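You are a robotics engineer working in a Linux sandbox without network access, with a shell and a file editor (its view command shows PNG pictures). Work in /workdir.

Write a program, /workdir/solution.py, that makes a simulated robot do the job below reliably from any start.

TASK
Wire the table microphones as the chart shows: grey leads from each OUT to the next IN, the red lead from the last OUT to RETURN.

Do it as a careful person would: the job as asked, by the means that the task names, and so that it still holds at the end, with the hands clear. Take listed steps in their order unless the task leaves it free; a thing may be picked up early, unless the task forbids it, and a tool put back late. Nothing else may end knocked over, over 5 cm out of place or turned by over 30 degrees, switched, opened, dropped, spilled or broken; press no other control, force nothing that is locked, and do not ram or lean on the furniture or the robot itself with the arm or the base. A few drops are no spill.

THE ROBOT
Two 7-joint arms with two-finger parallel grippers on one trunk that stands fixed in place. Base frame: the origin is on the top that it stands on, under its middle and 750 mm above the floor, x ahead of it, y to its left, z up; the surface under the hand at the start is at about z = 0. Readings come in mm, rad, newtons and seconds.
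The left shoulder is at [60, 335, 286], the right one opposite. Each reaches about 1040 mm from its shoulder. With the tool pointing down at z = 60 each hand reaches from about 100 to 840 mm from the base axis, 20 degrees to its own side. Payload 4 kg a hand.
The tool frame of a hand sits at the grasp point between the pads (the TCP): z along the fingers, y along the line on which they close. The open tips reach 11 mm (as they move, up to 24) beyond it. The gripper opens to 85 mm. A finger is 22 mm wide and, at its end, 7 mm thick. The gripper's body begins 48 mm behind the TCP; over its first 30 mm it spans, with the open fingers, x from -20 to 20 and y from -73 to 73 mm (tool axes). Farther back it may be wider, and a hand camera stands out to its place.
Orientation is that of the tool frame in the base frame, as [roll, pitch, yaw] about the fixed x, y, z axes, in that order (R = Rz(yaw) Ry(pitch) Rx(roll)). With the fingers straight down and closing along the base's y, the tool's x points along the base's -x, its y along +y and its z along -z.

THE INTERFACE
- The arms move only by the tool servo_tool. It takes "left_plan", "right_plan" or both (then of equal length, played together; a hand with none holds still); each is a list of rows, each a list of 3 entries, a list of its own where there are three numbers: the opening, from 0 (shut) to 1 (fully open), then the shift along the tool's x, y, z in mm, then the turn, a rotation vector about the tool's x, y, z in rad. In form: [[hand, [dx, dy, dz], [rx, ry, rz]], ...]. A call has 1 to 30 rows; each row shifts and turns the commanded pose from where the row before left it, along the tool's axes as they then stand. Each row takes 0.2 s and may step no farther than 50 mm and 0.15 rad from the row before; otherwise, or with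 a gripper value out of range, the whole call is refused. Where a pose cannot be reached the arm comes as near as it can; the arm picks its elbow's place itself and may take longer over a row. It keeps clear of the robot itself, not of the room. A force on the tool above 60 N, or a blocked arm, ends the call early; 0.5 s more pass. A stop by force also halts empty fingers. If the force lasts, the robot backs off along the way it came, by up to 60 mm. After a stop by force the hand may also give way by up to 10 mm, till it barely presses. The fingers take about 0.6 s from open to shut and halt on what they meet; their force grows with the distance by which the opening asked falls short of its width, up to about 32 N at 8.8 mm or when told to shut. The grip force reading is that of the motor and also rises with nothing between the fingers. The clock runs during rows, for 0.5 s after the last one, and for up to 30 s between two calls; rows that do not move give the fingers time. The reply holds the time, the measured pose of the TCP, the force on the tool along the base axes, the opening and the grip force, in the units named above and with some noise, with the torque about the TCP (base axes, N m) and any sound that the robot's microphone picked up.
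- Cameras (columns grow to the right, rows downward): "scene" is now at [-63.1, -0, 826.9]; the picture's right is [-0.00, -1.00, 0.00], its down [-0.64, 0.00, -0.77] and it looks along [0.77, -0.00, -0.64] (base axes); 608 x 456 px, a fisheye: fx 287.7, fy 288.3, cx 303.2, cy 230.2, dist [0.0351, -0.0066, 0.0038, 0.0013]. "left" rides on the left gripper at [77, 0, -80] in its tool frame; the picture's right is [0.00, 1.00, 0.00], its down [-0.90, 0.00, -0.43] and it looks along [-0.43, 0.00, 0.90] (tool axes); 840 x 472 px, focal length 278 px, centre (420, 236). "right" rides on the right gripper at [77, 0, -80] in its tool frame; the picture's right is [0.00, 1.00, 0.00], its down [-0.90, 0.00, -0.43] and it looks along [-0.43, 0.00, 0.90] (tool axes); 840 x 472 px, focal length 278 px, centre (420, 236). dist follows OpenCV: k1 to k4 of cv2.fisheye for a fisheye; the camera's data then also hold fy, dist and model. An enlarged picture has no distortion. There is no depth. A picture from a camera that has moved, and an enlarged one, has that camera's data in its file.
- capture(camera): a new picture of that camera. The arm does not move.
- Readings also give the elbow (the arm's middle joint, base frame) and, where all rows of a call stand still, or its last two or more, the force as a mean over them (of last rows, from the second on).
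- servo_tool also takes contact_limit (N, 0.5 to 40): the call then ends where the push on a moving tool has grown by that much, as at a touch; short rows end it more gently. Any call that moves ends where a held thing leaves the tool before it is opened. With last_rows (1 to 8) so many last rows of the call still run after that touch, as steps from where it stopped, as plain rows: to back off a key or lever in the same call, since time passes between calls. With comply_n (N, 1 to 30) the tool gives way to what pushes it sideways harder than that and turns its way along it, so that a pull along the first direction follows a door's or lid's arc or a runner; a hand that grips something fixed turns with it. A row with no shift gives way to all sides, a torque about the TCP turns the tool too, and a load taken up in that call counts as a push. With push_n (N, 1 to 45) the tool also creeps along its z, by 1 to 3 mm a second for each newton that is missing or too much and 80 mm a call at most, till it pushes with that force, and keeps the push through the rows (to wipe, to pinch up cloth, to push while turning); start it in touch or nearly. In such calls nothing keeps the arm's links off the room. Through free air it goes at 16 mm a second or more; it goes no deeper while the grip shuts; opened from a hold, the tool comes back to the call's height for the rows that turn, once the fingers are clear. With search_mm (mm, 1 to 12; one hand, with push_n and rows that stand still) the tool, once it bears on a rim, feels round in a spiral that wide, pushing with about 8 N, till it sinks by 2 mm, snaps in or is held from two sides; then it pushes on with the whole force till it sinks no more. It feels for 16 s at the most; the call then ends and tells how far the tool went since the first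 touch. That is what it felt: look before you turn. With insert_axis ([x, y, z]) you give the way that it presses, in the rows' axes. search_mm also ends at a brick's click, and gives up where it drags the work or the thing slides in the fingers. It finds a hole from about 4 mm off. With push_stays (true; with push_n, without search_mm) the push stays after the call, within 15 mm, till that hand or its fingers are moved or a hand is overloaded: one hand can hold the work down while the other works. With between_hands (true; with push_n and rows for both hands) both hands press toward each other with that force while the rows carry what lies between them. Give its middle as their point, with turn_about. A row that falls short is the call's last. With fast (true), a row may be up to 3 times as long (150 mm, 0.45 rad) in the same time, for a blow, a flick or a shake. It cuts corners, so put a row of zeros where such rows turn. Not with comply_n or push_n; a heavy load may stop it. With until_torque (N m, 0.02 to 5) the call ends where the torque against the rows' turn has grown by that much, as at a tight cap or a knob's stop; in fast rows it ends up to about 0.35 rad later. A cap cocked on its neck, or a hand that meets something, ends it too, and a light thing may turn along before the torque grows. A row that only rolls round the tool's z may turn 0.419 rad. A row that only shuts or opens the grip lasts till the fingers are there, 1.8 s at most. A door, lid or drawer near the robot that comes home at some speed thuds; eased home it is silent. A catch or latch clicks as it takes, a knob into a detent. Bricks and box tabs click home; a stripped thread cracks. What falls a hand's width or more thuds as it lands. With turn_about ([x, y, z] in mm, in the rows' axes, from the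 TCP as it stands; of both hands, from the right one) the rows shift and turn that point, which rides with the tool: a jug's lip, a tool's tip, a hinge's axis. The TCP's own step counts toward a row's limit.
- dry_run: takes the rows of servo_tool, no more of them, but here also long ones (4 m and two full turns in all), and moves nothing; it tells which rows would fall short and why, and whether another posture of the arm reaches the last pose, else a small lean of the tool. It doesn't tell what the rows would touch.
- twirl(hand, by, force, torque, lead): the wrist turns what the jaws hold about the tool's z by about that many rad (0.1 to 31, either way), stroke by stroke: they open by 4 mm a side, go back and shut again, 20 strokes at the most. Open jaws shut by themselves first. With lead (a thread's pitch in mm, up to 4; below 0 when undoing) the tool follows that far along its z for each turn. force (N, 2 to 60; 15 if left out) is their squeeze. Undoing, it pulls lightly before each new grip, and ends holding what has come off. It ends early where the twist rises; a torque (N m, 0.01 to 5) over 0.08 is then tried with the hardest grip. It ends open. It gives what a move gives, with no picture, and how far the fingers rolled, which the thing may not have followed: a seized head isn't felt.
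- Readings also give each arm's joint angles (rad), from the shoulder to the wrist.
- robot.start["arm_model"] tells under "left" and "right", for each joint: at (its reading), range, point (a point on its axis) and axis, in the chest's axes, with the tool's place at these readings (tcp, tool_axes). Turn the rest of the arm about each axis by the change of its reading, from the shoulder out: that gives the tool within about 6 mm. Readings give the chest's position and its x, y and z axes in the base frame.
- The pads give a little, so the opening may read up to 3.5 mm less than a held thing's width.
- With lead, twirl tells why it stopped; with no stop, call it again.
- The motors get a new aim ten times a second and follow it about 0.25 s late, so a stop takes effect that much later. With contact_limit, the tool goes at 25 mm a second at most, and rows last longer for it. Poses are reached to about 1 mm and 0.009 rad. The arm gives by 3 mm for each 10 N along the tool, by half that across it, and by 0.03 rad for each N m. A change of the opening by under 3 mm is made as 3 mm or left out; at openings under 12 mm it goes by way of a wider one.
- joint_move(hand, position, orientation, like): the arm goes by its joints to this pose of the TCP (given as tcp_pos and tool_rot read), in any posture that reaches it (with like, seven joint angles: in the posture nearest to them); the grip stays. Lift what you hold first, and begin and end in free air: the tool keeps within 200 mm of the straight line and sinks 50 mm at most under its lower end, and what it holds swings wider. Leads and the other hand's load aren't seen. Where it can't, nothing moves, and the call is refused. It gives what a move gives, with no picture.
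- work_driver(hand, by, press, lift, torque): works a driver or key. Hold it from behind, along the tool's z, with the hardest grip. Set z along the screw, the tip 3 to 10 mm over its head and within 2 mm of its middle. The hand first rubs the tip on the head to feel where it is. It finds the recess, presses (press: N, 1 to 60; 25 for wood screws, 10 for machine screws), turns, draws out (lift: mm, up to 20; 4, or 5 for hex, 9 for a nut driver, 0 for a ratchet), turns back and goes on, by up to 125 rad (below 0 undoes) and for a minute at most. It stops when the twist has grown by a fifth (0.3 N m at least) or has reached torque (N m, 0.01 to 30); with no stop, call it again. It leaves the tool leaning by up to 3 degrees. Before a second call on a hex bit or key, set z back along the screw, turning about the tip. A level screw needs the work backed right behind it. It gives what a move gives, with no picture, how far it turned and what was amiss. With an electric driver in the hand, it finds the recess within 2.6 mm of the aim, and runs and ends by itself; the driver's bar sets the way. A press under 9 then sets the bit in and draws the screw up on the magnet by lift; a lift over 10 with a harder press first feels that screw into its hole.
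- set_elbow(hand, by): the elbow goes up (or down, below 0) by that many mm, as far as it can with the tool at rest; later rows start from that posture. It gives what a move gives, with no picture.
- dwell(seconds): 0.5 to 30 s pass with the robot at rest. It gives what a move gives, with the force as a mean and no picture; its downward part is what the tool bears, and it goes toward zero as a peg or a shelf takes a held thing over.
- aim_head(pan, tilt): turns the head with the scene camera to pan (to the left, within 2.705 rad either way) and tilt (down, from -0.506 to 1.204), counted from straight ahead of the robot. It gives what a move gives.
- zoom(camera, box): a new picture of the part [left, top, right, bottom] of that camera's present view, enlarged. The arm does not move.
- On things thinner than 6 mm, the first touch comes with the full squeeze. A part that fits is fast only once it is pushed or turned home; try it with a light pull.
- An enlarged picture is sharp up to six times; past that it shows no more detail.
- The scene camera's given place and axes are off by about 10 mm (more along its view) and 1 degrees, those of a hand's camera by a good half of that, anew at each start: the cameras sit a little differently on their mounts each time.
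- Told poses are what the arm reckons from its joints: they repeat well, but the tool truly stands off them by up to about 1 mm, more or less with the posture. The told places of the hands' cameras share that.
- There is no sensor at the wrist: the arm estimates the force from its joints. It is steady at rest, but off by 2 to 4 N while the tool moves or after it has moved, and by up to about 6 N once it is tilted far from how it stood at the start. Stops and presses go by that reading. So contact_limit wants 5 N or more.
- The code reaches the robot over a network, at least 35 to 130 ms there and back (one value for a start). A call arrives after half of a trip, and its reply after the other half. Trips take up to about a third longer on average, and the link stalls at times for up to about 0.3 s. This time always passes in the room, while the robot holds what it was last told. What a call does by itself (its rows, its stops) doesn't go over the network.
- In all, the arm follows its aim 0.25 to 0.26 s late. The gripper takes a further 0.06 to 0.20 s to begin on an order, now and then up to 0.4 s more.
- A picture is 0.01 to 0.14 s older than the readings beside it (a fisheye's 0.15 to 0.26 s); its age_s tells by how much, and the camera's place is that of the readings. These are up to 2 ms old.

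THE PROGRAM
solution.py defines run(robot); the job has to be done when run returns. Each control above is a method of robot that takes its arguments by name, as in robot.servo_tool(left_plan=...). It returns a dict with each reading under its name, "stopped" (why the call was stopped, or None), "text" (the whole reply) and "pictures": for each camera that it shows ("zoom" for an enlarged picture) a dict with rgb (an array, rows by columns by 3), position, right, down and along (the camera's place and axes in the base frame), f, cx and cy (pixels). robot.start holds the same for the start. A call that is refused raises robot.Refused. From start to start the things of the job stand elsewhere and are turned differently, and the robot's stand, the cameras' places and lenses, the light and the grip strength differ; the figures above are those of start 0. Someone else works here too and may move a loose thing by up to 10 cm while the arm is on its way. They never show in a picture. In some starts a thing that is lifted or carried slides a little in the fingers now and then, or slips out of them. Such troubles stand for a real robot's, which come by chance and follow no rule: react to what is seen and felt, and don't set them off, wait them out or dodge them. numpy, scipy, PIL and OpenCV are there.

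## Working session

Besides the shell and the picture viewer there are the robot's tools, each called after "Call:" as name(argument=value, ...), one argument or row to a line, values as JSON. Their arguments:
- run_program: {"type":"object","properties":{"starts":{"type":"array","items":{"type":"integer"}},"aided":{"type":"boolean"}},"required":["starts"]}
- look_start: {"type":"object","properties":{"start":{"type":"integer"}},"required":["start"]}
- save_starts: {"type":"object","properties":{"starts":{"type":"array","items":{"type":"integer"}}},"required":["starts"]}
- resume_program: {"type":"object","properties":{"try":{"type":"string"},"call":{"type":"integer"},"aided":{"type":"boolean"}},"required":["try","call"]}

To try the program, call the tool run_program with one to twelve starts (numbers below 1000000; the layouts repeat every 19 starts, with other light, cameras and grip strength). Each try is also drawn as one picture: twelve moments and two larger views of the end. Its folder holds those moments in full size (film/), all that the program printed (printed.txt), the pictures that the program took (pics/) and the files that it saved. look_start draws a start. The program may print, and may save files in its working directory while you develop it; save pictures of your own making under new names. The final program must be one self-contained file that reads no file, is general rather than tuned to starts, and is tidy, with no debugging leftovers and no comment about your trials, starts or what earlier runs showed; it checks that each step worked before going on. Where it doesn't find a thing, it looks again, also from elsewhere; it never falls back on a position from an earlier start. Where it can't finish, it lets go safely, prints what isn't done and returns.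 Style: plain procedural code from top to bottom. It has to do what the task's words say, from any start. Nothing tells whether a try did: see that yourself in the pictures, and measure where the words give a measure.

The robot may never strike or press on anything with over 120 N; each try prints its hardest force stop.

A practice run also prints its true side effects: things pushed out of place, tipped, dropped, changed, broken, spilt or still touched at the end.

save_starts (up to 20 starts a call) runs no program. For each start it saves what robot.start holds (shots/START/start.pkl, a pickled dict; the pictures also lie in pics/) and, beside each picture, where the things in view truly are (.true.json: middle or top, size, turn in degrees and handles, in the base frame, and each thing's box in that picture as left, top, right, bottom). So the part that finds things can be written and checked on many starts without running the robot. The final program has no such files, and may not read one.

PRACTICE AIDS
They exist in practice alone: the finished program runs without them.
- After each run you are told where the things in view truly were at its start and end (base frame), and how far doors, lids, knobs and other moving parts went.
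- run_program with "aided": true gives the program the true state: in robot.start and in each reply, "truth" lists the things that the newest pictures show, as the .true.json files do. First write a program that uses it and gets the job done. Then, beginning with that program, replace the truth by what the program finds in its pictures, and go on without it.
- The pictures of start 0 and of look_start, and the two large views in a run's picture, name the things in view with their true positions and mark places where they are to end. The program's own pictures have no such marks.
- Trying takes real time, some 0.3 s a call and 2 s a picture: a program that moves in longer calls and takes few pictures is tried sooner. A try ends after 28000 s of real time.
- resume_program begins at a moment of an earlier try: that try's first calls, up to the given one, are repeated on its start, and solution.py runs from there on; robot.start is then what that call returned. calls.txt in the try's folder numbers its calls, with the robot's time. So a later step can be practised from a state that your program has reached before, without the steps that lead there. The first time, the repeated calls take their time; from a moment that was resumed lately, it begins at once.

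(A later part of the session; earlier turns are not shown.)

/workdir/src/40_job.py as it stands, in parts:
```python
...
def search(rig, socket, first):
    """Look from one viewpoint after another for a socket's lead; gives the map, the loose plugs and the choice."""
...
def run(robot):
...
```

Call:
run_program(
  starts=[111,130,106,105,97,110,112,95,96,98,99,100],
)

```text
start 111: the program ran to its end; ended at 553 s after 379 calls; force stops 0; side effects: none; picture: runs/037_start111/film.png
truly, at the start (base frame, mm): short grey lead middle [571.0, 117.0, 3.0]; grey plug middle [633.0, 52.0, 7.0], turned -166.0 degrees; grey plug middle [545.0, 31.0, 7.0], turned -166.0 degrees; short grey lead middle [380.0, 91.0, 4.0]; grey plug middle [460.0, 62.0, 7.0], turned -141.0 degrees; grey plug middle [399.0, 0.0, 7.0], turned -141.0 degrees; short grey lead middle [306.0, 63.0, 4.0]; grey plug middle [337.0, -16.0, 7.0], turned 169.0 degrees; grey plug middle [248.0, -11.0, 7.0], turned 170.0 degrees; long red lead middle [523.0, 205.0, 2.0]; red plug middle [805.0, 18.0, 7.0], turned 168.0 degrees; red plug middle [190.0, 154.0, 7.0], turned 168.0 degrees; green table microphone middle [303.0, -138.0, 126.0], turned 180.0 degrees; wiring chart middle [405.0, -337.0, 133.0], turned -179.0 degrees; yellow table microphone middle [469.0, -132.0, 126.0], turned 172.0 degrees; blue table microphone middle [116.0, -148.0, 126.0], turned 176.0 degrees
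truly, at the end (base frame, mm): short grey lead middle [569.0, 37.0, 20.0]; grey plug middle [621.0, -36.0, 30.0], turned -177.0 degrees; grey plug middle [515.0, -43.0, 30.0], turned 172.0 degrees; short grey lead middle [395.0, 37.0, 20.0]; grey plug middle [450.0, -34.0, 30.0], turned 172.0 degrees; grey plug middle [335.0, -44.0, 30.0], turned -179.0 degrees; short grey lead middle [221.0, 14.0, 19.0]; grey plug middle [269.0, -44.0, 30.0], turned -179.0 degrees; grey plug middle [169.0, -80.0, 30.0], turned 164.0 degrees; long red lead middle [430.0, 88.0, 7.0]; red plug middle [700.0, -31.0, 30.0], turned -177.0 degrees; red plug middle [106.0, -62.0, 30.0], turned 164.0 degrees; wiring chart middle [405.0, -337.0, 133.0], turned -179.0 degrees; yellow table microphone middle [469.0, -132.0, 126.0], turned 172.0 degrees; green table microphone middle [303.0, -138.0, 126.0], turned -179.0 degrees
CONTROL RETURN - the plug did not snap in
All eight plugs are in.
real 601 cpu 72

start 130: the program ran to its end; ended at 480 s after 337 calls; force stops 0; side effects: none; picture: runs/037_start130/film.png
truly, at the start (base frame, mm): short grey lead middle [571.0, 117.0, 3.0]; grey plug middle [633.0, 52.0, 7.0], turned -166.0 degrees; grey plug middle [545.0, 31.0, 7.0], turned -166.0 degrees; short grey lead middle [380.0, 91.0, 4.0]; grey plug middle [460.0, 62.0, 7.0], turned -141.0 degrees; grey plug middle [399.0, 0.0, 7.0], turned -141.0 degrees; short grey lead middle [306.0, 63.0, 4.0]; grey plug middle [337.0, -16.0, 7.0], turned 169.0 degrees; grey plug middle [248.0, -11.0, 7.0], turned 170.0 degrees; long red lead middle [523.0, 205.0, 2.0]; red plug middle [805.0, 18.0, 7.0], turned 168.0 degrees; red plug middle [190.0, 154.0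, 7.0], turned 168.0 degrees; yellow table microphone middle [469.0, -132.0, 126.0], turned 172.0 degrees; green table microphone middle [303.0, -138.0, 126.0], turned 180.0 degrees; wiring chart middle [405.0, -337.0, 133.0], turned -179.0 degrees; control unit middle [664.0, -110.0, 39.0], turned -177.0 degrees
truly, at the end (base frame, mm): short grey lead middle [569.0, 37.0, 20.0]; grey plug middle [620.0, -36.0, 30.0], turned -177.0 degrees; grey plug middle [515.0, -43.0, 30.0], turned 172.0 degrees; short grey lead middle [396.0, 37.0, 20.0]; grey plug middle [450.0, -34.0, 30.0], turned 172.0 degrees; grey plug middle [336.0, -43.0, 30.0], turned -180.0 degrees; short grey lead middle [222.0, 14.0, 20.0]; grey plug middle [270.0, -44.0, 30.0], turned -180.0 degrees; grey plug middle [169.0, -80.0, 30.0], turned 164.0 degrees; long red lead middle [430.0, 90.0, 7.0]; red plug middle [105.0, -62.0, 30.0], turned 164.0 degrees; wiring chart middle [405.0, -337.0, 133.0], turned -179.0 degrees; yellow table microphone middle [469.0, -132.0, 126.0], turned 172.0 degrees; green table microphone middle [303.0, -138.0, 126.0], turned -180.0 degrees
All eight plugs are in.
real 526 cpu 68

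start 106: the program ran to its end; ended at 664 s after 391 calls; force stops 0; side effects: none; picture: runs/037_start106/film.png
truly, at the start (base frame, mm): short grey lead middle [217.0, 106.0, 4.0]; grey plug middle [279.0, 166.0, 7.0], turned -82.0 degrees; grey plug middle [309.0, 56.0, 7.0], turned -97.0 degrees; short grey lead middle [247.0, -37.0, 5.0]; grey plug middle [324.0, 10.0, 7.0], turned -89.0 degrees; grey plug middle [325.0, -84.0, 7.0], turned -91.0 degrees; short grey lead middle [237.0, -161.0, 6.0]; grey plug middle [324.0, -132.0, 7.0], turned -99.0 degrees; grey plug middle [303.0, -218.0, 7.0], turned -99.0 degrees; long red lead middle [265.0, 30.0, 2.0]; red plug middle [416.0, 332.0, 7.0], turned -95.0 degrees; red plug middle [363.0, -295.0, 7.0], turned -95.0 degrees; green table microphone middle [483.0, -122.0, 126.0], turned -94.0 degrees; blue table microphone middle [492.0, -297.0, 126.0], turned -93.0 degrees; control unit middle [462.0, 221.0, 39.0], turned -90.0 degrees; yellow table microphone middle [496.0, 30.0, 126.0], turned -90.0 degrees
truly, at the end (base frame, mm): short grey lead middle [318.0, 120.0, 21.0]; grey plug middle [385.0, 181.0, 30.0], turned -89.0 degrees; grey plug middle [403.0, 64.0, 30.0], turned -90.0 degrees; short grey lead middle [321.0, -39.0, 20.0]; grey plug middle [403.0, -2.0, 30.0], turned -90.0 degrees; grey plug middle [393.0, -84.0, 30.0], turned -93.0 degrees; short grey lead middle [321.0, -213.0, 21.0]; grey plug middle [389.0, -149.0, 30.0], turned -93.0 degrees; grey plug middle [404.0, -273.0, 30.0], turned -87.0 degrees; long red lead middle [277.0, -30.0, 7.0]; red plug middle [385.0, 261.0, 30.0], turned -90.0 degrees; red plug middle [408.0, -339.0, 30.0],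 turned -87.0 degrees; blue table microphone middle [500.0, -300.0, 126.0], turned -86.0 degrees; control unit middle [462.0, 221.0, 39.0], turned -90.0 degrees; grooved post middle [430.0, 515.0, 114.0], turned 90.0 degrees; green table microphone middle [485.0, -122.0, 126.0], turned -94.0 degrees
MIC 3 IN - the plug did not snap in
MIC 3 IN - the left hand did not get through
All eight plugs are in.
real 622 cpu 71

start 105: the program ran to its end; ended at 455 s after 309 calls; force stops 0; side effects: none; picture: runs/037_start105/film.png
truly, at the start (base frame, mm): short grey lead middle [529.0, 96.0, 5.0]; grey plug middle [593.0, 34.0, 7.0], turned -157.0 degrees; grey plug middle [510.0, -1.0, 7.0], turned -157.0 degrees; short grey lead middle [440.0, 173.0, 3.0]; grey plug middle [474.0, 91.0, 7.0], turned 172.0 degrees; grey plug middle [385.0, 102.0, 7.0], turned 172.0 degrees; short grey lead middle [278.0, 162.0, 4.0]; grey plug middle [295.0, 74.0, 7.0], turned 161.0 degrees; grey plug middle [210.0, 104.0, 7.0], turned 162.0 degrees; long red lead middle [479.0, 99.0, 2.0]; red plug middle [787.0, -39.0, 7.0], turned 177.0 degrees; red plug middle [158.0, -5.0, 7.0], turned 177.0 degrees; wiring chart middle [405.0, -334.0, 133.0], turned -179.0 degrees; yellow table microphone middle [470.0, -141.0, 126.0], turned 172.0 degrees; green table microphone middle [303.0, -138.0, 126.0], turned 180.0 degrees; control unit middle [668.0, -127.0, 39.0], turned 179.0 degrees
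truly, at the end (base frame, mm): short grey lead middle [586.0, 30.0, 21.0]; grey plug middle [630.0, -50.0, 30.0], turned 179.0 degrees; grey plug middle [516.0, -52.0, 30.0], turned 172.0 degrees; short grey lead middle [399.0, 33.0, 21.0]; grey plug middle [450.0, -43.0, 30.0], turned 173.0 degrees; grey plug middle [336.0, -43.0, 30.0], turned 180.0 degrees; short grey lead middle [225.0, 24.0, 20.0]; grey plug middle [270.0, -44.0, 30.0], turned -180.0 degrees; grey plug middle [178.0, -62.0, 30.0], turned 173.0 degrees; long red lead middle [436.0, 79.0, 7.0]; red plug middle [112.0, -53.0, 30.0], turned 172.0 degrees; wiring chart middle [405.0, -334.0, 133.0], turned -179.0 degrees; yellow table microphone middle [471.0, -141.0, 126.0], turned 172.0 degrees; green table microphone middle [303.0, -138.0, 126.0], turned -180.0 degrees
All eight plugs are in.
real 481 cpu 59

start 97: the program ran to its end; ended at 674 s after 372 calls; force stops 0; side effects: none; picture: runs/037_start97/film.png
truly, at the start (base frame, mm): short grey lead middle [227.0, 162.0, 3.0]; grey plug middle [278.0, 235.0, 7.0], turned -65.0 degrees; grey plug middle [316.0, 153.0, 7.0], turned -65.0 degrees; short grey lead middle [233.0, 18.0, 3.0]; grey plug middle [314.0, 56.0, 7.0], turned -95.0 degrees; grey plug middle [306.0, -34.0, 7.0], turned -95.0 degrees; short grey lead middle [173.0, -191.0, 3.0]; grey plug middle [254.0, -155.0, 7.0], turned -97.0 degrees; grey plug middle [244.0, -245.0, 7.0], turned -96.0 degrees; long red lead middle [328.0, -108.0, 4.0]; red plug middle [359.0, 211.0, 7.0], turned -85.0 degrees; red plug middle [418.0, -417.0, 7.0], turned -85.0 degrees; green table microphone middle [488.0, -147.0, 126.0], turned -90.0 degrees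; blue table microphone middle [488.0, -322.0, 126.0], turned -89.0 degrees; wiring chart middle [683.0, -54.0, 133.0], turned -92.0 degrees; control unit middle [488.0, 225.0, 39.0], turned -80.0 degrees
truly, at the end (base frame, mm): short grey lead middle [327.0, 121.0, 25.0]; grey plug middle [420.0, 173.0, 30.0], turned -80.0 degrees; grey plug middle [387.0, 65.0, 30.0], turned -95.0 degrees; short grey lead middle [325.0, -79.0, 19.0]; grey plug middle [381.0, 0.0, 30.0], turned -95.0 degrees; grey plug middle [412.0, -134.0, 30.0], turned -73.0 degrees; short grey lead middle [336.0, -245.0, 20.0]; grey plug middle [432.0, -197.0, 30.0], turned -75.0 degrees; grey plug middle [394.0, -291.0, 30.0], turned -89.0 degrees; long red lead middle [313.0, -48.0, 15.0]; red plug middle [406.0, 251.0, 30.0], turned -80.0 degrees; red plug middle [395.0, -356.0, 30.0], turned -89.0 degrees; blue table microphone middle [489.0, -322.0, 126.0], turned -89.0 degrees; control unit middle [489.0, 225.0, 39.0], turned -80.0 degrees; grooved post middle [430.0, 515.0, 114.0], turned 90.0 degrees; green table microphone middle [512.0, -137.0, 126.0], turned -72.0 degrees
MIC 2 OUT - the plug did not snap in
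CONTROL OUT - the plug did not snap in
All eight plugs are in.
real 655 cpu 62

start 110: the program ran to its end; ended at 489 s after 270 calls; force stops 0; side effects: none; picture: runs/037_start110/film.png
truly, at the start (base frame, mm): short grey lead middle [272.0, 95.0, 3.0]; grey plug middle [346.0, 127.0, 7.0], turned -86.0 degrees; grey plug middle [353.0, 37.0, 7.0], turned -88.0 degrees; short grey lead middle [188.0, 3.0, 3.0]; grey plug middle [274.0, 31.0, 7.0], turned -102.0 degrees; grey plug middle [252.0, -60.0, 7.0], turned -104.0 degrees; short grey lead middle [232.0, -207.0, 5.0]; grey plug middle [305.0, -178.0, 7.0], turned -103.0 degrees; grey plug middle [311.0, -255.0, 7.0], turned -94.0 degrees; long red lead middle [234.0, -93.0, 3.0]; red plug middle [346.0, 224.0, 7.0], turned -88.0 degrees; red plug middle [360.0, -406.0, 7.0], turned -91.0 degrees; green table microphone middle [478.0, -146.0, 126.0], turned -96.0 degrees; control unit middle [471.0, 204.0, 39.0], turned -99.0 degrees; blue table microphone middle [485.0, -311.0, 126.0], turned -85.0 degrees; yellow table microphone middle [493.0, 32.0, 126.0], turned -91.0 degrees
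truly, at the end (base frame, mm): short grey lead middle [320.0, 141.0, 19.0]; grey plug middle [389.0, 177.0, 30.0], turned -99.0 degrees; grey plug middle [400.0, 67.0, 30.0], turned -92.0 degrees; short grey lead middle [322.0, -45.0, 16.0]; grey plug middle [398.0, 1.0, 30.0], turned -92.0 degrees; grey plug middle [396.0, -106.0, 30.0], turned -96.0 degrees; short grey lead middle [315.0, -230.0, 21.0]; grey plug middle [393.0, -173.0, 30.0], turned -93.0 degrees; grey plug middle [390.0, -286.0, 30.0], turned -85.0 degrees; long red lead middle [288.0, -67.0, 8.0]; red plug middle [402.0, 256.0, 30.0], turned -99.0 degrees; red plug middle [395.0, -352.0, 30.0], turned -85.0 degrees; blue table microphone middle [486.0, -311.0, 126.0], turned -85.0 degrees; control unit middle [471.0, 204.0, 39.0], turned -99.0 degrees; green table microphone middle [488.0, -145.0, 126.0], turned -93.0 degrees; grooved post middle [430.0, 515.0, 114.0], turned 90.0 degrees
All eight plugs are in.
real 458 cpu 47

start 112: the program ran to its end; ended at 609 s after 375 calls; force stops 0; side effects: none; picture: runs/037_start112/film.png
truly, at the start (base frame, mm): short grey lead middle [257.0, 156.0, 3.0]; grey plug middle [340.0, 188.0, 7.0], turned -99.0 degrees; grey plug middle [326.0, 99.0, 7.0], turned -99.0 degrees; short grey lead middle [244.0, -58.0, 3.0]; grey plug middle [297.0, 15.0, 7.0], turned -66.0 degrees; grey plug middle [333.0, -68.0, 7.0], turned -66.0 degrees; short grey lead middle [199.0, -203.0, 3.0]; grey plug middle [264.0, -142.0, 7.0], turned -77.0 degrees; grey plug middle [284.0, -230.0, 7.0], turned -77.0 degrees; long red lead middle [181.0, -66.0, 2.0]; red plug middle [317.0, 243.0, 7.0], turned -93.0 degrees; red plug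 middle [288.0, -386.0, 7.0], turned -93.0 degrees; control unit middle [455.0, 223.0, 39.0], turned -88.0 degrees; green table microphone middle [488.0, -147.0, 126.0], turned -90.0 degrees; yellow table microphone middle [484.0, 23.0, 126.0], turned -92.0 degrees; blue table microphone middle [474.0, -297.0, 126.0], turned -87.0 degrees
truly, at the end (base frame, mm): short grey lead middle [310.0, 117.0, 21.0]; grey plug middle [381.0, 180.0, 30.0], turned -87.0 degrees; grey plug middle [391.0, 58.0, 30.0], turned -91.0 degrees; short grey lead middle [326.0, -73.0, 20.0]; grey plug middle [390.0, -8.0, 30.0], turned -91.0 degrees; grey plug middle [412.0, -126.0, 30.0], turned -82.0 degrees; short grey lead middle [325.0, -228.0, 20.0]; grey plug middle [423.0, -191.0, 30.0], turned -81.0 degrees; grey plug middle [378.0, -269.0, 30.0], turned -87.0 degrees; long red lead middle [228.0, -51.0, 7.0]; red plug middle [377.0, 260.0, 30.0], turned -88.0 degrees; red plug middle [381.0, -334.0, 30.0], turned -87.0 degrees; blue table microphone middle [474.0, -297.0, 126.0], turned -87.0 degrees; control unit middle [455.0, 223.0, 39.0], turned -88.0 degrees; grooved post middle [430.0, 515.0, 114.0], turned 90.0 degrees; green table microphone middle [511.0, -144.0, 126.0], turned -81.0 degrees
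MIC 2 IN - the plug did not snap in
All eight plugs are in.
real 579 cpu 56

start 95: the program ran to its end; ended at 403 s after 257 calls; force stops 0; side effects: none; picture: runs/037_start95/film.png
truly, at the start (base frame, mm): short grey lead middle [541.0, 98.0, 3.0]; grey plug middle [591.0, 24.0, 7.0], turned -176.0 degrees; grey plug middle [501.0, 18.0, 7.0], turned -176.0 degrees; short grey lead middle [387.0, 139.0, 3.0]; grey plug middle [466.0, 96.0, 7.0], turned -149.0 degrees; grey plug middle [389.0, 49.0, 7.0], turned -149.0 degrees; short grey lead middle [200.0, 137.0, 3.0]; grey plug middle [243.0, 61.0, 7.0], turned -178.0 degrees; grey plug middle [153.0, 58.0, 7.0], turned -178.0 degrees; long red lead middle [459.0, 207.0, 2.0]; red plug middle [754.0, 43.0, 7.0], turned 172.0 degrees; red plug middle [130.0, 131.0, 7.0], turned 172.0 degrees; wiring chart middle [376.0, -333.0, 133.0], turned 179.0 degrees; yellow table microphone middle [467.0, -134.0, 126.0], turned 172.0 degrees; green table microphone middle [296.0, -133.0, 126.0], turned 179.0 degrees; control unit middle [671.0, -149.0, 39.0], turned -170.0 degrees
truly, at the end (base frame, mm): short grey lead middle [570.0, 13.0, 19.0]; grey plug middle [619.0, -81.0, 30.0], turned -170.0 degrees; grey plug middle [512.0, -45.0, 30.0], turned 173.0 degrees; short grey lead middle [392.0, 37.0, 22.0]; grey plug middle [446.0, -37.0, 30.0], turned 173.0 degrees; grey plug middle [331.0, -39.0, 30.0], turned 179.0 degrees; short grey lead middle [233.0, 39.0, 20.0]; grey plug middle [265.0, -38.0, 30.0], turned 179.0 degrees; grey plug middle [182.0, -37.0, 30.0], turned 173.0 degrees; long red lead middle [428.0, 110.0, 7.0]; red plug middle [698.0, -67.0, 30.0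], turned -170.0 degrees; red plug middle [117.0, -29.0, 30.0], turned 173.0 degrees; wiring chart middle [376.0, -333.0, 133.0], turned 179.0 degrees; yellow table microphone middle [467.0, -135.0, 126.0], turned 173.0 degrees
All eight plugs are in.
real 433 cpu 50

start 96: the program ran to its end; ended at 381 s after 257 calls; force stops 0; side effects: none; picture: runs/037_start96/film.png
truly, at the start (base frame, mm): short grey lead middle [585.0, 112.0, 3.0]; grey plug middle [607.0, 26.0, 7.0], turned 164.0 degrees; grey plug middle [520.0, 50.0, 7.0], turned 164.0 degrees; short grey lead middle [409.0, 91.0, 3.0]; grey plug middle [451.0, 12.0, 7.0], turned 178.0 degrees; grey plug middle [361.0, 15.0, 7.0], turned 178.0 degrees; short grey lead middle [173.0, 113.0, 3.0]; grey plug middle [242.0, 56.0, 7.0], turned -159.0 degrees; grey plug middle [158.0, 25.0, 7.0], turned -159.0 degrees; long red lead middle [442.0, 249.0, 2.0]; red plug middle [766.0, 155.0, 7.0], turned -175.0 degrees; red plug middle [138.0, 102.0, 7.0], turned -175.0 degrees; green table microphone middle [307.0, -144.0, 126.0], turned -179.0 degrees; yellow table microphone middle [480.0, -149.0, 126.0], turned -179.0 degrees; wiring chart middle [397.0, -339.0, 133.0], turned -180.0 degrees; blue table microphone middle [140.0, -147.0, 126.0], turned 174.0 degrees
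truly, at the end (base frame, mm): short grey lead middle [562.0, 8.0, 20.0]; grey plug middle [620.0, -81.0, 30.0], turned -165.0 degrees; grey plug middle [512.0, -55.0, 30.0], turned -179.0 degrees; short grey lead middle [391.0, 24.0, 20.0]; grey plug middle [446.0, -56.0, 30.0], turned -179.0 degrees; grey plug middle [337.0, -48.0, 30.0], turned -178.0 degrees; short grey lead middle [228.0, 23.0, 20.0]; grey plug middle [271.0, -50.0, 30.0], turned -178.0 degrees; grey plug middle [181.0, -57.0, 30.0], turned 175.0 degrees; long red lead middle [412.0, 109.0, 7.0]; red plug middle [697.0, -60.0, 30.0], turned -165.0 degrees; red plug middle [116.0, -50.0, 30.0], turned 174.0 degrees; wiring chart middle [397.0, -339.0, 133.0], turned -180.0 degrees; yellow table microphone middle [480.0, -149.0, 126.0], turned -179.0 degrees; green table microphone middle [307.0, -144.0, 126.0], turned -178.0 degrees
All eight plugs are in.
real 429 cpu 50

start 98: the program ran to its end; ended at 459 s after 296 calls; force stops 0; side effects: none; picture: runs/037_start98/film.png
truly, at the start (base frame, mm): short grey lead middle [646.0, 109.0, 3.0]; grey plug middle [638.0, 20.0, 7.0], turned 145.0 degrees; grey plug middle [565.0, 73.0, 7.0], turned 145.0 degrees; short grey lead middle [405.0, 99.0, 3.0]; grey plug middle [416.0, 10.0, 7.0], turned 157.0 degrees; grey plug middle [333.0, 46.0, 7.0], turned 157.0 degrees; short grey lead middle [198.0, 156.0, 3.0]; grey plug middle [275.0, 111.0, 7.0], turned -151.0 degrees; grey plug middle [197.0, 67.0, 7.0], turned -151.0 degrees; long red lead middle [417.0, 196.0, 2.0]; red plug middle [703.0, 16.0, 7.0], turned 169.0 degrees; red plug middle [85.0, 138.0, 7.0], turned 169.0 degrees; yellow table microphone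 middle [489.0, -139.0, 126.0], turned -175.0 degrees; wiring chart middle [410.0, -331.0, 133.0], turned -179.0 degrees; green table microphone middle [303.0, -138.0, 126.0], turned 177.0 degrees; control unit middle [664.0, -130.0, 39.0], turned -180.0 degrees
truly, at the end (base frame, mm): short grey lead middle [568.0, 29.0, 20.0]; grey plug middle [624.0, -53.0, 30.0], turned -179.0 degrees; grey plug middle [514.0, -42.0, 30.0], turned -175.0 degrees; short grey lead middle [394.0, 30.0, 21.0]; grey plug middle [448.0, -48.0, 30.0], turned -175.0 degrees; grey plug middle [342.0, -46.0, 30.0], turned 177.0 degrees; short grey lead middle [231.0, 34.0, 20.0]; grey plug middle [276.0, -42.0, 30.0], turned 177.0 degrees; grey plug middle [177.0, -43.0, 30.0], turned 174.0 degrees; long red lead middle [416.0, 114.0, 7.0]; red plug middle [704.0, -53.0, 30.0], turned -180.0 degrees; red plug middle [111.0, -36.0, 30.0], turned 174.0 degrees; wiring chart middle [410.0, -331.0, 133.0], turned -179.0 degrees; yellow table microphone middle [490.0, -139.0, 126.0], turned -175.0 degrees; green table microphone middle [303.0, -138.0, 126.0], turned 177.0 degrees
MIC 3 OUT - the fingers met something on the way down
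All eight plugs are in.
real 482 cpu 64

start 99: the program ran to its end; ended at 471 s after 578 calls; force stops 0; side effects: none; picture: runs/037_start99/film.png
truly, at the start (base frame, mm): short grey lead middle [573.0, 80.0, 3.0]; grey plug middle [632.0, 13.0, 7.0], turned -169.0 degrees; grey plug middle [544.0, -4.0, 7.0], turned -169.0 degrees; short grey lead middle [460.0, 127.0, 3.0]; grey plug middle [466.0, 38.0, 7.0], turned 153.0 degrees; grey plug middle [385.0, 78.0, 7.0], turned 153.0 degrees; short grey lead middle [243.0, 161.0, 4.0]; grey plug middle [311.0, 102.0, 7.0], turned -160.0 degrees; grey plug middle [226.0, 73.0, 7.0], turned -161.0 degrees; long red lead middle [419.0, 162.0, 3.0]; red plug middle [737.0, 47.0, 7.0], turned -179.0 degrees; red plug middle [107.0, 34.0, 7.0], turned -179.0 degrees; yellow table microphone middle [469.0, -147.0, 126.0], turned 178.0 degrees; green table microphone middle [289.0, -144.0, 126.0], turned 174.0 degrees; wiring chart middle [400.0, -335.0, 133.0], turned 180.0 degrees; control unit middle [656.0, -122.0, 39.0], turned -178.0 degrees
truly, at the end (base frame, mm): short grey lead middle [560.0, 25.0, 17.0]; grey plug middle [613.0, -47.0, 30.0], turned -178.0 degrees; grey plug middle [506.0, -54.0, 30.0], turned 178.0 degrees; short grey lead middle [386.0, 23.0, 20.0]; grey plug middle [440.0, -52.0, 30.0], turned 178.0 degrees; grey plug middle [327.0, -54.0, 30.0], turned 178.0 degrees; short grey lead middle [229.0, 22.0, 15.0]; grey plug middle [261.0, -51.0, 30.0], turned 176.0 degrees; grey plug middle [179.0, -55.0, 30.0], turned 168.0 degrees; long red lead middle [382.0, 32.0, 19.0]; red plug middle [693.0, -44.0, 30.0], turned -178.0 degrees; red plug middle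 [114.0, -42.0, 30.0], turned 168.0 degrees; wiring chart middle [400.0, -335.0, 133.0], turned 180.0 degrees; yellow table microphone middle [470.0, -147.0, 126.0], turned 178.0 degrees; green table microphone middle [290.0, -147.0, 126.0], turned 178.0 degrees
All eight plugs are in.
real 667 cpu 77

start 100: the program ran to its end; ended at 387 s after 272 calls; force stops 0; side effects: none; picture: runs/037_start100/film.png
truly, at the start (base frame, mm): short grey lead middle [644.0, 84.0, 3.0]; grey plug middle [669.0, -2.0, 7.0], turned 166.0 degrees; grey plug middle [582.0, 19.0, 7.0], turned 166.0 degrees; short grey lead middle [426.0, 162.0, 3.0]; grey plug middle [464.0, 81.0, 7.0], turned 175.0 degrees; grey plug middle [374.0, 88.0, 7.0], turned 175.0 degrees; short grey lead middle [161.0, 95.0, 3.0]; grey plug middle [228.0, 39.0, 7.0], turned -157.0 degrees; grey plug middle [145.0, 4.0, 7.0], turned -157.0 degrees; long red lead middle [417.0, 199.0, 2.0]; red plug middle [725.0, 63.0, 7.0], turned 177.0 degrees; red plug middle [96.0, 93.0, 7.0], turned 177.0 degrees; yellow table microphone middle [456.0, -140.0, 126.0], turned -176.0 degrees; wiring chart middle [413.0, -331.0, 133.0], turned 179.0 degrees; green table microphone middle [297.0, -134.0, 126.0], turned -177.0 degrees; control unit middle [650.0, -137.0, 39.0], turned -169.0 degrees
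truly, at the end (base frame, mm): short grey lead middle [535.0, 20.0, 21.0]; grey plug middle [597.0, -69.0, 30.0], turned -169.0 degrees; grey plug middle [481.0, -43.0, 30.0], turned -176.0 degrees; short grey lead middle [368.0, 33.0, 20.0]; grey plug middle [416.0, -48.0, 30.0], turned -175.0 degrees; grey plug middle [326.0, -39.0, 30.0], turned -177.0 degrees; short grey lead middle [223.0, 26.0, 20.0]; grey plug middle [259.0, -42.0, 30.0], turned -177.0 degrees; grey plug middle [176.0, -60.0, 30.0], turned 170.0 degrees; long red lead middle [409.0, 116.0, 7.0]; red plug middle [676.0, -54.0, 30.0], turned -169.0 degrees; red plug middle [111.0, -48.0, 30.0], turned 170.0 degrees; wiring chart middle [413.0, -331.0, 133.0], turned 179.0 degrees; yellow table microphone middle [456.0, -140.0, 126.0], turned -175.0 degrees; green table microphone middle [298.0, -135.0, 126.0], turned -177.0 degrees
All eight plugs are in.
real 408 cpu 49
```

```bash
cd /workdir && cat dev/pushes.py; python dev/pushes.py bad $(ls runs | grep ^037_) | cut -c1-260
```

```text
import sys,re
# list the pushes of runs: view index, socket, lean, height, width, calls
for run in sys.argv[2:]:
    L=open(f'/workdir/runs/{run}/log.txt').read().split('\n'); view=None
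    for i,l in enumerate(L):
        if 'inhand call' in l: view=l.split()[1]
        if '> push_home' in l:
            j=next(k for k in range(i,len(L)) if '< push_home' in L[k] or 'snap' in L[k-1]); ok='MISS' not in L[j] and 'False' not in L[j]
            if sys.argv[1]=='bad' and ok: continue
            rows=[x for x in L[i+1:j] if ' #' in x]
            pos=lambda x:[float(v) for v in re.search(r'\[([^\]]*)\]',x).group(1).split()]
            k=next(n for n,x in enumerate(rows) if 'contact_limit' in x); p0=pos(rows[k-1])
            txt=[]
            for x in rows[k:]:
                p=pos(x); m=re.search(r'in row (\d+)',x)
                txt.append('d%.1f z%.1f w%s r%s%s'%(((p[0]-p0[0])**2+(p[1]-p0[1])**2)**.5,p[2]-p0[2],re.search(r'w \[([^\]]*)',x).group(1),m.group(1) if m else '-',' snap' if 'sna' in x else ''))
            print(run[-2:]+':'+str(view),*l.split()[2:],'w',re.search(r'w \[([^\]]*)',rows[k-1]).group(1),'|',' | '.join(txt))
06:None left (MIC 3,IN) 0.25 3.19 w 15.2 | d8.1 z0.5 w15.2 r17 | d5.6 z-5.0 w15.2 r- | d12.5 z-4.0 w14.8 r16 | d11.7 z-6.8 w14.8 r- | d13.0 z-6.4 w15.2 r12 | d11.8 z-9.7 w15.2 r- | d11.8 z-9.2 w15.2 r11 | d10.7 z-13.4 w14.8 r-
11:None left (CONTROL,RETURN) 0.55 2.44 w 15.2 | d3.3 z-0.4 w15.2 r13 | d4.6 z3.6 w15.2 r- | d11.7 z2.5 w14.8 r15 | d11.8 z2.6 w14.8 r11 | d10.0 z-0.6 w14.8 r- | d11.0 z-0.1 w14.8 r11 | d8.9 z-3.8 w14.8 r-
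12:None left (MIC 2,IN) 0.25 2.39 w 15.2 | d9.8 z0.4 w14.8 r17 | d8.2 z-2.6 w14.8 r- | d14.4 z-2.5 w14.8 r13 | d12.6 z-6.3 w14.8 r- | d14.9 z-5.4 w14.8 r10 | d13.0 z-8.6 w14.8 r- | d15.2 z-8.3 w14.8 r12 | d13.6 z-11.6 w14.8 r- | d24.5 z-11.0 w14.8 r-
97:None right (MIC 2,OUT) 0 2.3 w 15.1 | d7.5 z-0.3 w15.1 r12 | d8.6 z2.7 w15.1 r- | d10.7 z2.3 w15.1 r10 | d13.0 z4.2 w15.1 r- | d14.6 z4.8 w15.1 r10 | d15.9 z4.5 w15.1 r9 | d37.9 z3.2 w14.8 r-
97:None right (CONTROL,OUT) 0.25 4.99 w 15.1 | d19.7 z-4.0 w15.1 r23 | d26.3 z-7.0 w15.1 r-
```

```bash
cd /workdir && for r in 97 112 106 111; do echo "== $r"; awk '/> push_home/{buf=$0"\n"; on=1; next} on{buf=buf $0"\n"} /< push_home|MISS/{ if(on && $0 ~ /MISS/) printf "%s", buf; on=0}' runs/037_start$r/log.txt | cut -c1-230; done; sed -n 1,60p dev/hook.py
```

```text
== 97
  > push_home right (MIC 2,OUT) 0 2.3
    #70 R 5 [369.1 -179.6 48] F [0 -0 1] w [15.1] el [390 -450 518] q [-0.32 1.5]  
    #71 R 2 [369.1 -179.5 49.1] F [-1 -1 1] w [15.1] el [390 -450 518] q [-0.32 1.5]  
    #72 R 27 contact_limit=20 [376.6 -179 48.8] F [0 1 -0] w [15.1] el [393 -453 512] q [-0.33 1.54] stopped in row 12 (right hand): LIMIT 
    #73 R 2 [377.7 -179.2 51.8] F [-1 0 -0] w [15.1] el [398 -461 499] q [-0.34 1.66]  
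    #74 R 23 contact_limit=20 [379.8 -179.7 51.4] F [0 1 0] w [15.1] el [400 -461 497] q [-0.34 1.68] stopped in row 10 (right hand): LIMIT 
    #75 R 2 [382.1 -178.8 53.3] F [-0 -2 -0] w [15.1] el [407 -466 481] q [-0.35 1.77]  
    #76 R 22 contact_limit=20 [383.7 -178.5 53.9] F [-1 -1 1] w [15.1] el [408 -465 480] q [-0.34 1.79] stopped in row 10 (right hand): LIMIT 
    #77 R 21 contact_limit=20 [385 -179 53.6] F [1 -2 0] w [15.1] el [408 -464 482] q [-0.34 1.79] stopped in row 9 (right hand): LIMIT 
    #78 R 20 contact_limit=30 [406.9 -182.4 52.3] F [-18 -6 -0] w [14.8] el [412 -465 473] q [-0.34 1.86]  
  < push_home MISS the plug did not snap in
  > push_home right (CONTROL,OUT) 0.25 4.99
    #233 R 5 [390.7 167 53.6] F [-1 1 2] w [15.1] el [373 -129 483] q [0.59 1.45]  
    #234 R 2 [390.7 167.1 53.8] F [-1 1 2] w [15.1] el [373 -129 483] q [0.59 1.45]  
    #235 R 27 contact_limit=20 [410 170.8 49.8] F [-2 -2 0] w [15.1] el [381 -127 468] q [0.58 1.54] stopped in row 23 (right hand): LIMIT 
    #236 R 16 contact_limit=30 [416.5 172.3 46.8] F [-27 -13 3] w [15.1] el [384 -126 459] q [0.58 1.61]  
  < push_home MISS the plug did not snap in
== 112
  > push_home left (MIC 2,IN) 0.25 2.39
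    #100 L 5 [364.1 -115.4 50.3] F [-0 0 -1] w [15.2] el [289 114 565] q [0.78 1.35]  
    #101 L 2 [364 -115.5 50.5] F [-0 0 -1] w [15.2] el [289 114 565] q [0.78 1.35]  
    #102 L 27 contact_limit=20 [372.7 -120.1 50.9] F [-2 1 -0] w [14.8] el [299 118 559] q [0.74 1.42] stopped in row 17 (left hand): LIMIT 
    #103 L 2 [370.8 -120 47.9] F [-0 2 -0] w [14.8] el [276 101 566] q [0.83 1.29]  
    #104 L 22 contact_limit=20 [374.1 -125.8 48] F [0 1 0] w [14.8] el [283 105 562] q [0.81 1.34] stopped in row 13 (left hand): LIMIT 
    #105 L 2 [372.1 -125.1 44.2] F [-1 2 1] w [14.8] el [260 88 566] q [0.9 1.2]  
    #106 L 20 contact_limit=20 [373.4 -127 45.1] F [-1 2 -1] w [14.8] el [263 90 565] q [0.89 1.22] stopped in row 10 (left hand): LIMIT 
    #107 L 2 [372 -125.8 41.9] F [-1 2 -0] w [14.8] el [236 71 567] q [0.99 1.04]  
    #108 L 20 contact_limit=20 [374.1 -126.9 42.2] F [-1 3 0] w [14.8] el [238 72 567] q [0.99 1.05] stopped in row 12 (left hand): LIMIT 
    #109 L 2 [372.2 -126.4 38.9] F [-1 -1 0] w [14.8] el [213 53 563] q [1.08 0.88]  
    #110 L 18 contact_limit=30 [381.9 -132.2 39.5] F [-25 -2 2] w [14.8] el [223 58 562] q [1.05 0.95]  
  < push_home MISS the plug did not snap in
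== 106
  > push_home left (MIC 3,IN) 0.25 3.19
    #192 L 5 [370.3 -258.1 52.1] F [-0 -2 1] w [15.2] el [326 46 445] q [0.84 1.46]  
    #193 L 27 contact_limit=20 [376.1 -263.7 52.6] F [-1 -1 0] w [15.2] el [328 44 439] q [0.84 1.53] stopped in row 17 (left hand): LIMIT 
    #194 L 2 [372.9 -263.1 47.1] F [-2 1 1] w [15.2] el [317 38 448] q [0.87 1.42]  
    #195 L 24 contact_limit=20 [376.7 -268.8 48.1] F [-2 2 2] w [14.8] el [318 37 444] q [0.87 1.48] stopped in row 16 (left hand): LIMIT 
    #196 L 2 [374.7 -268.9 45.3] F [-1 0 2] w [14.8] el [306 31 451] q [0.9 1.38]  
    #197 L 22 contact_limit=20 [375.9 -269.8 45.7] F [-1 -2 2] w [15.2] el [306 31 451] q [0.9 1.4] stopped in row 12 (left hand): LIMIT 
    #198 L 2 [374.4 -269.2 42.4] F [-2 0 2] w [15.2] el [290 22 457] q [0.95 1.28]  
    #199 L 22 contact_limit=20 [375.2 -268.8 42.9] F [-2 1 2] w [15.2] el [289 22 457] q [0.95 1.29] stopped in row 11 (left hand): LIMIT 
    #200 L 2 [373 -268.5 38.7] F [-3 0 2] w [14.8] el [273 12 460] q [1 1.17]  
  < push_home MISS the plug did not snap in
== 111
  > push_home left (CONTROL,RETURN) 0.55 2.44
    #331 L 5 [703.4 0.7 51.2] F [0 -1 0] w [15.2] el [422 171 432] q [0.43 -1.33]  
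    #332 L 27 contact_limit=20 [704.3 -2.5 50.8] F [0 1 1] w [15.2] el [422 170 430] q [0.43 -1.36] stopped in row 13 (left hand): LIMIT 
    #333 L 2 [704.1 -3.8 54.8] F [0 -2 0] w [15.2] el [414 156 433] q [0.47 -1.42]  
    #334 L 25 contact_limit=20 [702.1 -10.9 53.7] F [1 0 -1] w [14.8] el [414 153 429] q [0.48 -1.46] stopped in row 15 (left hand): LIMIT 
    #335 L 21 contact_limit=20 [702.2 -11 53.8] F [1 -0 -2] w [14.8] el [414 153 429] q [0.48 -1.46] stopped in row 11 (left hand): LIMIT 
    #336 L 2 [702.4 -9.2 50.6] F [-1 1 -2] w [14.8] el [422 171 430] q [0.43 -1.36]  
    #337 L 21 contact_limit=20 [702.2 -10.2 51.1] F [1 0 -3] w [14.8] el [421 169 430] q [0.44 -1.38] stopped in row 11 (left hand): LIMIT 
    #338 L 2 [702.5 -8.2 47.4] F [-2 2 -1] w [14.8] el [429 187 428] q [0.38 -1.29]  
  < push_home MISS the plug did not snap in


# ---- dev hooks
import pickle as _pk, time as _tm, traceback as _tb
_LOG = open('log.txt', 'w')
_VIEWS = []
_DEPTH = [0]
def _f(x):
    if isinstance(x, np.ndarray):
        return '[' + ' '.join('%.4g' % round(v, 2) for v in x.ravel()[:6]) + (' ..' if x.size > 6 else '') + ']'
    if isinstance(x, dict): return '{}'
    if isinstance(x, (list, tuple)): return '(' + ','.join(_f(v) for v in x[:4]) + (',..%d' % len(x) if len(x) > 4 else '') + ')'
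    if isinstance(x, float): return '%.3g' % x
    return str(x)
def _log(*a):
    _LOG.write('  ' * _DEPTH[0] + ' '.join(_f(v) for v in a) + '\n'); _LOG.flush()
def _wrap(name):
    fn = globals()[name]
    def inner(*a, **k):
        _log('>', name, *[v for v in a if not isinstance(v, dict)])
        _DEPTH[0] += 1
        try:
            r = fn(*a, **k)
        except Miss as e:
            _DEPTH[0] -= 1; _log('<', name, 'MISS', str(e)); raise
        _DEPTH[0] -= 1
        if r is not None or name.startswith(('plan', 'fi')): _log('<', name, r)
        return r
    globals()[name] = inner
for _n in _HOOKED.split():
    _wrap(_n)
_look = look
def look(rig, hand, target, span):
    v = _look(rig, hand, target, span)
    import sys
    tag = sys._getframe(1).f_code.co_name
    _VIEWS.append(dict({k: x for k, x in v.items() if k != 'rgb'}, stance=stance_of(rig, hand), tag=tag, call=_N[0], hand=hand, target=target, boxes=dict(rig['boxes']), seated=set(rig['seated']), order=rig['order'], held=rig.get('lay down'), width=float(reading(rig, hand, 'grip_width')), mount=rig['mount'][hand]))
    _log('look', len(_VIEWS) - 1, tag, 'call', _N[0])
    _pk.dump(_VIEWS, open('views.pkl', 'wb'))
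    return v
_N = [0]
class _Spy:
    def __init__(s, r):
        s.r = r; s.start = dict(r.start); s.Refused = r.Refused
        if 'scene' not in s.start.get('pictures', {}):
            s.start['pictures'] = {c: r.capture(camera=c)['pictures'][c] for c in ('scene', 'left', 'right')}
            _N[0] += 3
            s.start.setdefault('arm_model', {h: {'point': [0, [60, 335 * SIDE[h], 0]]} for h in HANDS})
            s.start['chest position'] = [0, 0, 285.6]
    def __getattr__(s, n):
        def f(**k):
            _N[0] += 1
            try:
                r = getattr(s.r, n)(**k)
            except s.r.Refused as e:
                _log('#%d' % _N[0], n, 'REFUSED', str(e)[:200]); raise
            if n == 'dry_run':
                _log('#%d' % _N[0], 'dry', len(list(k.values())[0]), r['text'][:200].replace('\n', ' | '))
            elif n not in ('zoom', 'capture', 'aim_head'):
                for h in HANDS:
```

```bash
cd /workdir && cat > dev/pstat.py <<'EOF'
import sys,re,collections
import numpy as np
def pushes(run):
    L=open(f'/workdir/runs/{run}/log.txt').read().split('\n'); out=[]; view=None; meas=None
    for i,l in enumerate(L):
        m=re.search(r'look (\d+) pick',l)
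        if m: view=int(m.group(1))
        if '> push_home' in l:
            j=next(k for k in range(i,len(L)) if '< push_home' in L[k] or 'snap' in L[k-1]); ok='MISS' not in L[j]
            rows=[x for x in L[i+1:j] if ' #' in x]
            pos=lambda x:np.array([float(v) for v in re.search(r'\[([^\]]*)\]',x).group(1).split()])
            ks=[n for n,x in enumerate(rows) if 'contact_limit' in x]
            if not ks: continue
            p0=pos(rows[ks[0]-1]); d=pos(rows[ks[0]])-p0
            t=re.search(r'push_home (\w+) \((.*)\) (\S+) (\S+)',l)
            out.append(dict(run=run,view=view,hand=t.group(1),socket=t.group(2),lean=float(t.group(3)),height=float(t.group(4)),ok=ok,n=len(ks),d=np.hypot(*d[:2]),dz=d[2],fam='B' if int(run.split('start')[1])%19 in (2,11,15,17) else 'A',call=int(re.search(r'#(\d+)',rows[ks[0]]).group(1))))
    return out
if __name__=='__main__':
    P=[p for r in sys.argv[1:] for p in pushes(r)]
    for key in (lambda p:p['fam'],lambda p:(p['fam'],p['hand'],p['lean']),lambda p:(p['fam'],p['socket']),lambda p:(p['fam'],p['height']>3.5)):
        G=collections.defaultdict(list)
        for p in P: G[key(p)].append(p)
        for k in sorted(G): g=G[k]; print(k,len(g),'multi',sum(p['n']>1 for p in g),'fail',sum(not p['ok'] for p in g),end=' ; ')
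        print('\n')
EOF
python dev/pstat.py $(ls runs | grep -E '^03[13567]_')
```

```text
A 345 multi 21 fail 5 ; B 140 multi 19 fail 6 ; 

('A', 'left', 0.0) 7 multi 0 fail 0 ; ('A', 'left', 0.1) 13 multi 1 fail 0 ; ('A', 'left', 0.25) 306 multi 18 fail 4 ; ('A', 'left', 0.4) 6 multi 0 fail 0 ; ('A', 'left', 0.55) 8 multi 1 fail 1 ; ('A', 'left', 0.7) 5 multi 1 fail 0 ; ('B', 'left', 0.0) 3 multi 1 fail 0 ; ('B', 'left', 0.1) 9 multi 0 fail 0 ; ('B', 'left', 0.25) 59 multi 11 fail 4 ; ('B', 'left', 0.4) 2 multi 1 fail 0 ; ('B', 'right', 0.0) 7 multi 1 fail 1 ; ('B', 'right', 0.1) 18 multi 1 fail 0 ; ('B', 'right', 0.25) 41 multi 4 fail 1 ; ('B', 'right', 0.4) 1 multi 0 fail 0 ; 

('A', 'CONTROL,OUT') 43 multi 0 fail 0 ; ('A', 'CONTROL,RETURN') 42 multi 4 fail 1 ; ('A', 'MIC 1,IN') 47 multi 7 fail 4 ; ('A', 'MIC 1,OUT') 43 multi 4 fail 0 ; ('A', 'MIC 2,IN') 43 multi 1 fail 0 ; ('A', 'MIC 2,OUT') 44 multi 4 fail 0 ; ('A', 'MIC 3,IN') 42 multi 1 fail 0 ; ('A', 'MIC 3,OUT') 41 multi 0 fail 0 ; ('B', 'CONTROL,OUT') 18 multi 3 fail 1 ; ('B', 'CONTROL,RETURN') 16 multi 1 fail 0 ; ('B', 'MIC 1,IN') 18 multi 2 fail 1 ; ('B', 'MIC 1,OUT') 17 multi 1 fail 0 ; ('B', 'MIC 2,IN') 18 multi 7 fail 1 ; ('B', 'MIC 2,OUT') 18 multi 2 fail 1 ; ('B', 'MIC 3,IN') 19 multi 3 fail 2 ; ('B', 'MIC 3,OUT') 16 multi 0 fail 0 ; 

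('A', False) 331 multi 20 fail 5 ; ('A', True) 14 multi 1 fail 0 ; ('B', False) 125 multi 17 fail 5 ; ('B', True) 15 multi 2 fail 1 ; 
```

```bash
cd /workdir && python - <<'EOF'
import sys,os; sys.path.insert(0,'dev')
from pstat import *
for r in sorted(os.listdir('runs')):
    if r[:3] in ('031','033','035','036','037'):
        P=pushes(r); B=[p for p in P if p['n']>1 or not p['ok']]
        if B: print(r[4:].replace('start',''),P[0]['fam'],*['%s/%s/v%d n%d d%.0f z%.1f%s;'%(p['socket'].replace('MIC ','').replace('CONTROL','C'),p['hand'][0],p['view'],p['n'],p['d'],p['dz'],'' if p['ok'] else ' X') for p in B])
EOF
ls runs/037_start97 runs/037_start97/pics | head -24; grep -n "inhand" -r dev/*.py | cut -c1-160 | head
```

```text
42 A 2,OUT/l/v10 n2 d14 z0.6;
44 A C,RETURN/l/v32 n3 d13 z0.3;
48 A 2,OUT/l/v20 n2 d14 z0.4; C,RETURN/l/v37 n3 d12 z-0.2;
53 B 2,IN/l/v16 n2 d17 z0.2;
59 B 3,IN/l/v6 n4 d14 z1.0;
68 B 1,IN/l/v8 n6 d6 z0.1 X;
72 B 2,IN/l/v16 n3 d15 z0.5;
74 B 3,IN/l/v4 n6 d6 z0.8 X; 2,IN/l/v16 n2 d16 z-0.8;
1002 A 1,IN/l/v21 n1 d23 z-3.9 X; 1,IN/l/v25 n1 d23 z-3.7 X; 1,IN/l/v29 n2 d17 z-1.4 X; 1,IN/l/v33 n6 d11 z-0.4 X; 1,IN/l/v37 n5 d12 z-0.9; 1,IN/l/v89 n3 d10 z1.6;
1003 B C,OUT/r/v13 n2 d16 z-0.5; 2,IN/l/v25 n2 d16 z0.9; 2,OUT/r/v29 n2 d17 z0.5;
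1004 A 2,IN/l/v22 n2 d14 z-0.9;
1006 A 1,OUT/l/v27 n2 d18 z0.7;
1012 A 1,IN/l/v27 n5 d9 z-1.3;
1013 A C,RETURN/l/v39 n3 d12 z-0.1;
1017 A 1,IN/l/v15 n2 d13 z0.1; 2,OUT/l/v28 n5 d11 z-0.5; 3,IN/l/v34 n2 d14 z-0.9;
1018 B C,OUT/r/v16 n5 d13 z0.2; 1,IN/l/v20 n4 d6 z-0.1;
1020 A 1,OUT/l/v26 n3 d15 z0.5;
106 B 3,IN/l/v24 n4 d8 z0.5 X;
110 B 1,OUT/r/v12 n2 d11 z-1.1; 2,IN/l/v16 n2 d16 z0.5;
111 A 1,OUT/l/v22 n2 d15 z-0.4; C,RETURN/l/v42 n4 d3 z-0.4 X;
112 B 2,IN/l/v12 n5 d10 z0.4 X; 2,IN/l/v16 n5 d7 z0.4; C,RETURN/l/v38 n5 d5 z0.6;
95 A 1,IN/l/v8 n3 d14 z-0.9; 1,OUT/l/v12 n2 d16 z-0.9;
97 B 2,OUT/r/v8 n5 d8 z-0.3 X; C,OUT/r/v28 n2 d20 z-4.0 X;
99 A 2,OUT/l/v10 n2 d16 z0.6;
runs/037_start97:
calls.txt
film
film.png
log.txt
pics
printed.txt
rigs.pkl
solution.py
views.pkl

runs/037_start97/pics:
000_left.json
000_left.png
000_right.json
000_right.png
000_scene.json
000_scene.png
005_zoom.json
005_zoom.png
008_zoom.json
008_zoom.png
014_zoom.json
014_zoom.png
dev/ih_data.py:8:        if v['tag'] not in ('inhand','plug_in') or not v['held']: continue
dev/pushes.py:6:        if 'inhand call' in l: view=l.split()[1]
```

```bash
cd /workdir && ls -lt dev | head -70 | awk '{print $9, $5, $8}' | tr '\n' ';'; echo; head -30 dev/ih_data.py; for f in dev/ih*.py; do echo "-- $f $(wc -l < $f)"; done; grep -l inhand runs/*/log.txt | cut -d/ -f2 | cut -c1-3 | sort | uniq -c
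```

```text
  ;pstat.py 1541 00:05;t_loop.py 949 23:49;t_ord.py 922 23:19;v_x.py 638 23:17;t_x.py 1348 23:09;scramble.py 1527 22:25;hook.py 3854 22:25;lint.py 1042 22:25;resume.py 3572 22:13;t_share.py 1619 22:12;pushes.py 1150 21:25;v_runs.py 780 21:07;hooked.txt 235 21:06;v_at.py 597 20:52;ih_fit.py 2268 20:35;ih_view.py 656 20:34;ih.pkl 54616 20:34;ih_data.py 1110 20:34;t_ch.py 1060 20:12;t_fit.py 773 20:12;v_map.py 1486 19:59;fake.py 1030 19:59;a1.py 773 19:57;v_any.py 455 19:51;ed.py 318 19:24;k6.py 759 19:23;v_sur.py 322 19:21;k5.py 813 19:20;sl.sh 231 18:47;k4.py 863 18:17;mkresume.py 218 18:13;x2.py 939 18:13;k3.py 231 17:57;k2.py 1681 17:57;x1.py 376 17:54;v_inhand.py 946 17:54;common.py 2037 17:54;t_sur.py 2144 17:35;e8.py 1825 17:21;t_row2.py 599 17:20;t_row.py 603 17:20;t_fing.py 1065 17:10;cal.pkl 1138 17:09;ba2.py 2690 17:09;e7.py 2162 17:07;k1.py 948 17:05;c1.py 1278 17:04;g2.py 489 17:03;e6.py 868 17:03;e5.py 3419 17:01;g1.py 1752 17:00;e4.py 2192 16:54;sheet.py 616 16:53;e3.py 2450 16:53;base.py 2799 16:53;pl1.py 1662 16:53;ba1.py 3084 16:52;e2.py 2212 16:51;e1.py 1485 16:49;
exec(open('/workdir/dev/common.py').read())
import re
D=[]
for run in sorted(glob.glob('/workdir/runs/02[3-9]_*')+glob.glob('/workdir/runs/03*')):
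    if not glob.glob(run+'/views.pkl') or '024_' in run: continue
    V=views(run); L=open(run+'/log.txt').read().split('\n')
    for i,v in enumerate(V):
        if v['tag'] not in ('inhand','plug_in') or not v['held']: continue
        k=next(n for n,l in enumerate(L) if re.search(r'look %d \w+ call'%i,l))
        a=next(l for l in L[k:] if '> push_home' in l); ok='True' in next(l for l in L[k:] if '< push_home' in l)
        down=v['held'][1][1]; lean=down[4]; height=(down[:3]+tool_axes(down)@[0,0,23])[2]-11*abs(np.sin(lean))
        st=stance_with([0,0,23],[4*lean-7,0,height+11*abs(np.sin(lean))],0,lean); at,axes=v['mount']
        D.append(dict(name=run[-2:].strip('t')+':'+str(i),path=v['path'],lean=lean,height=height,ok=ok,red=('RETURN' in a or 'MIC 3,OUT' in a),
             at=st[:3]+tool_axes(st)@at,axes=axes@tool_axes(st).T,f=v['f'],centre=v['centre']))
pickle.dump(D,open('/workdir/dev/ih.pkl','wb')); print(len(D),sum(d['ok'] for d in D))
-- dev/ih_data.py 15
-- dev/ih_fit.py 37
-- dev/ih_view.py 11
      6 025
      8 026
      1 027
      1 028
```

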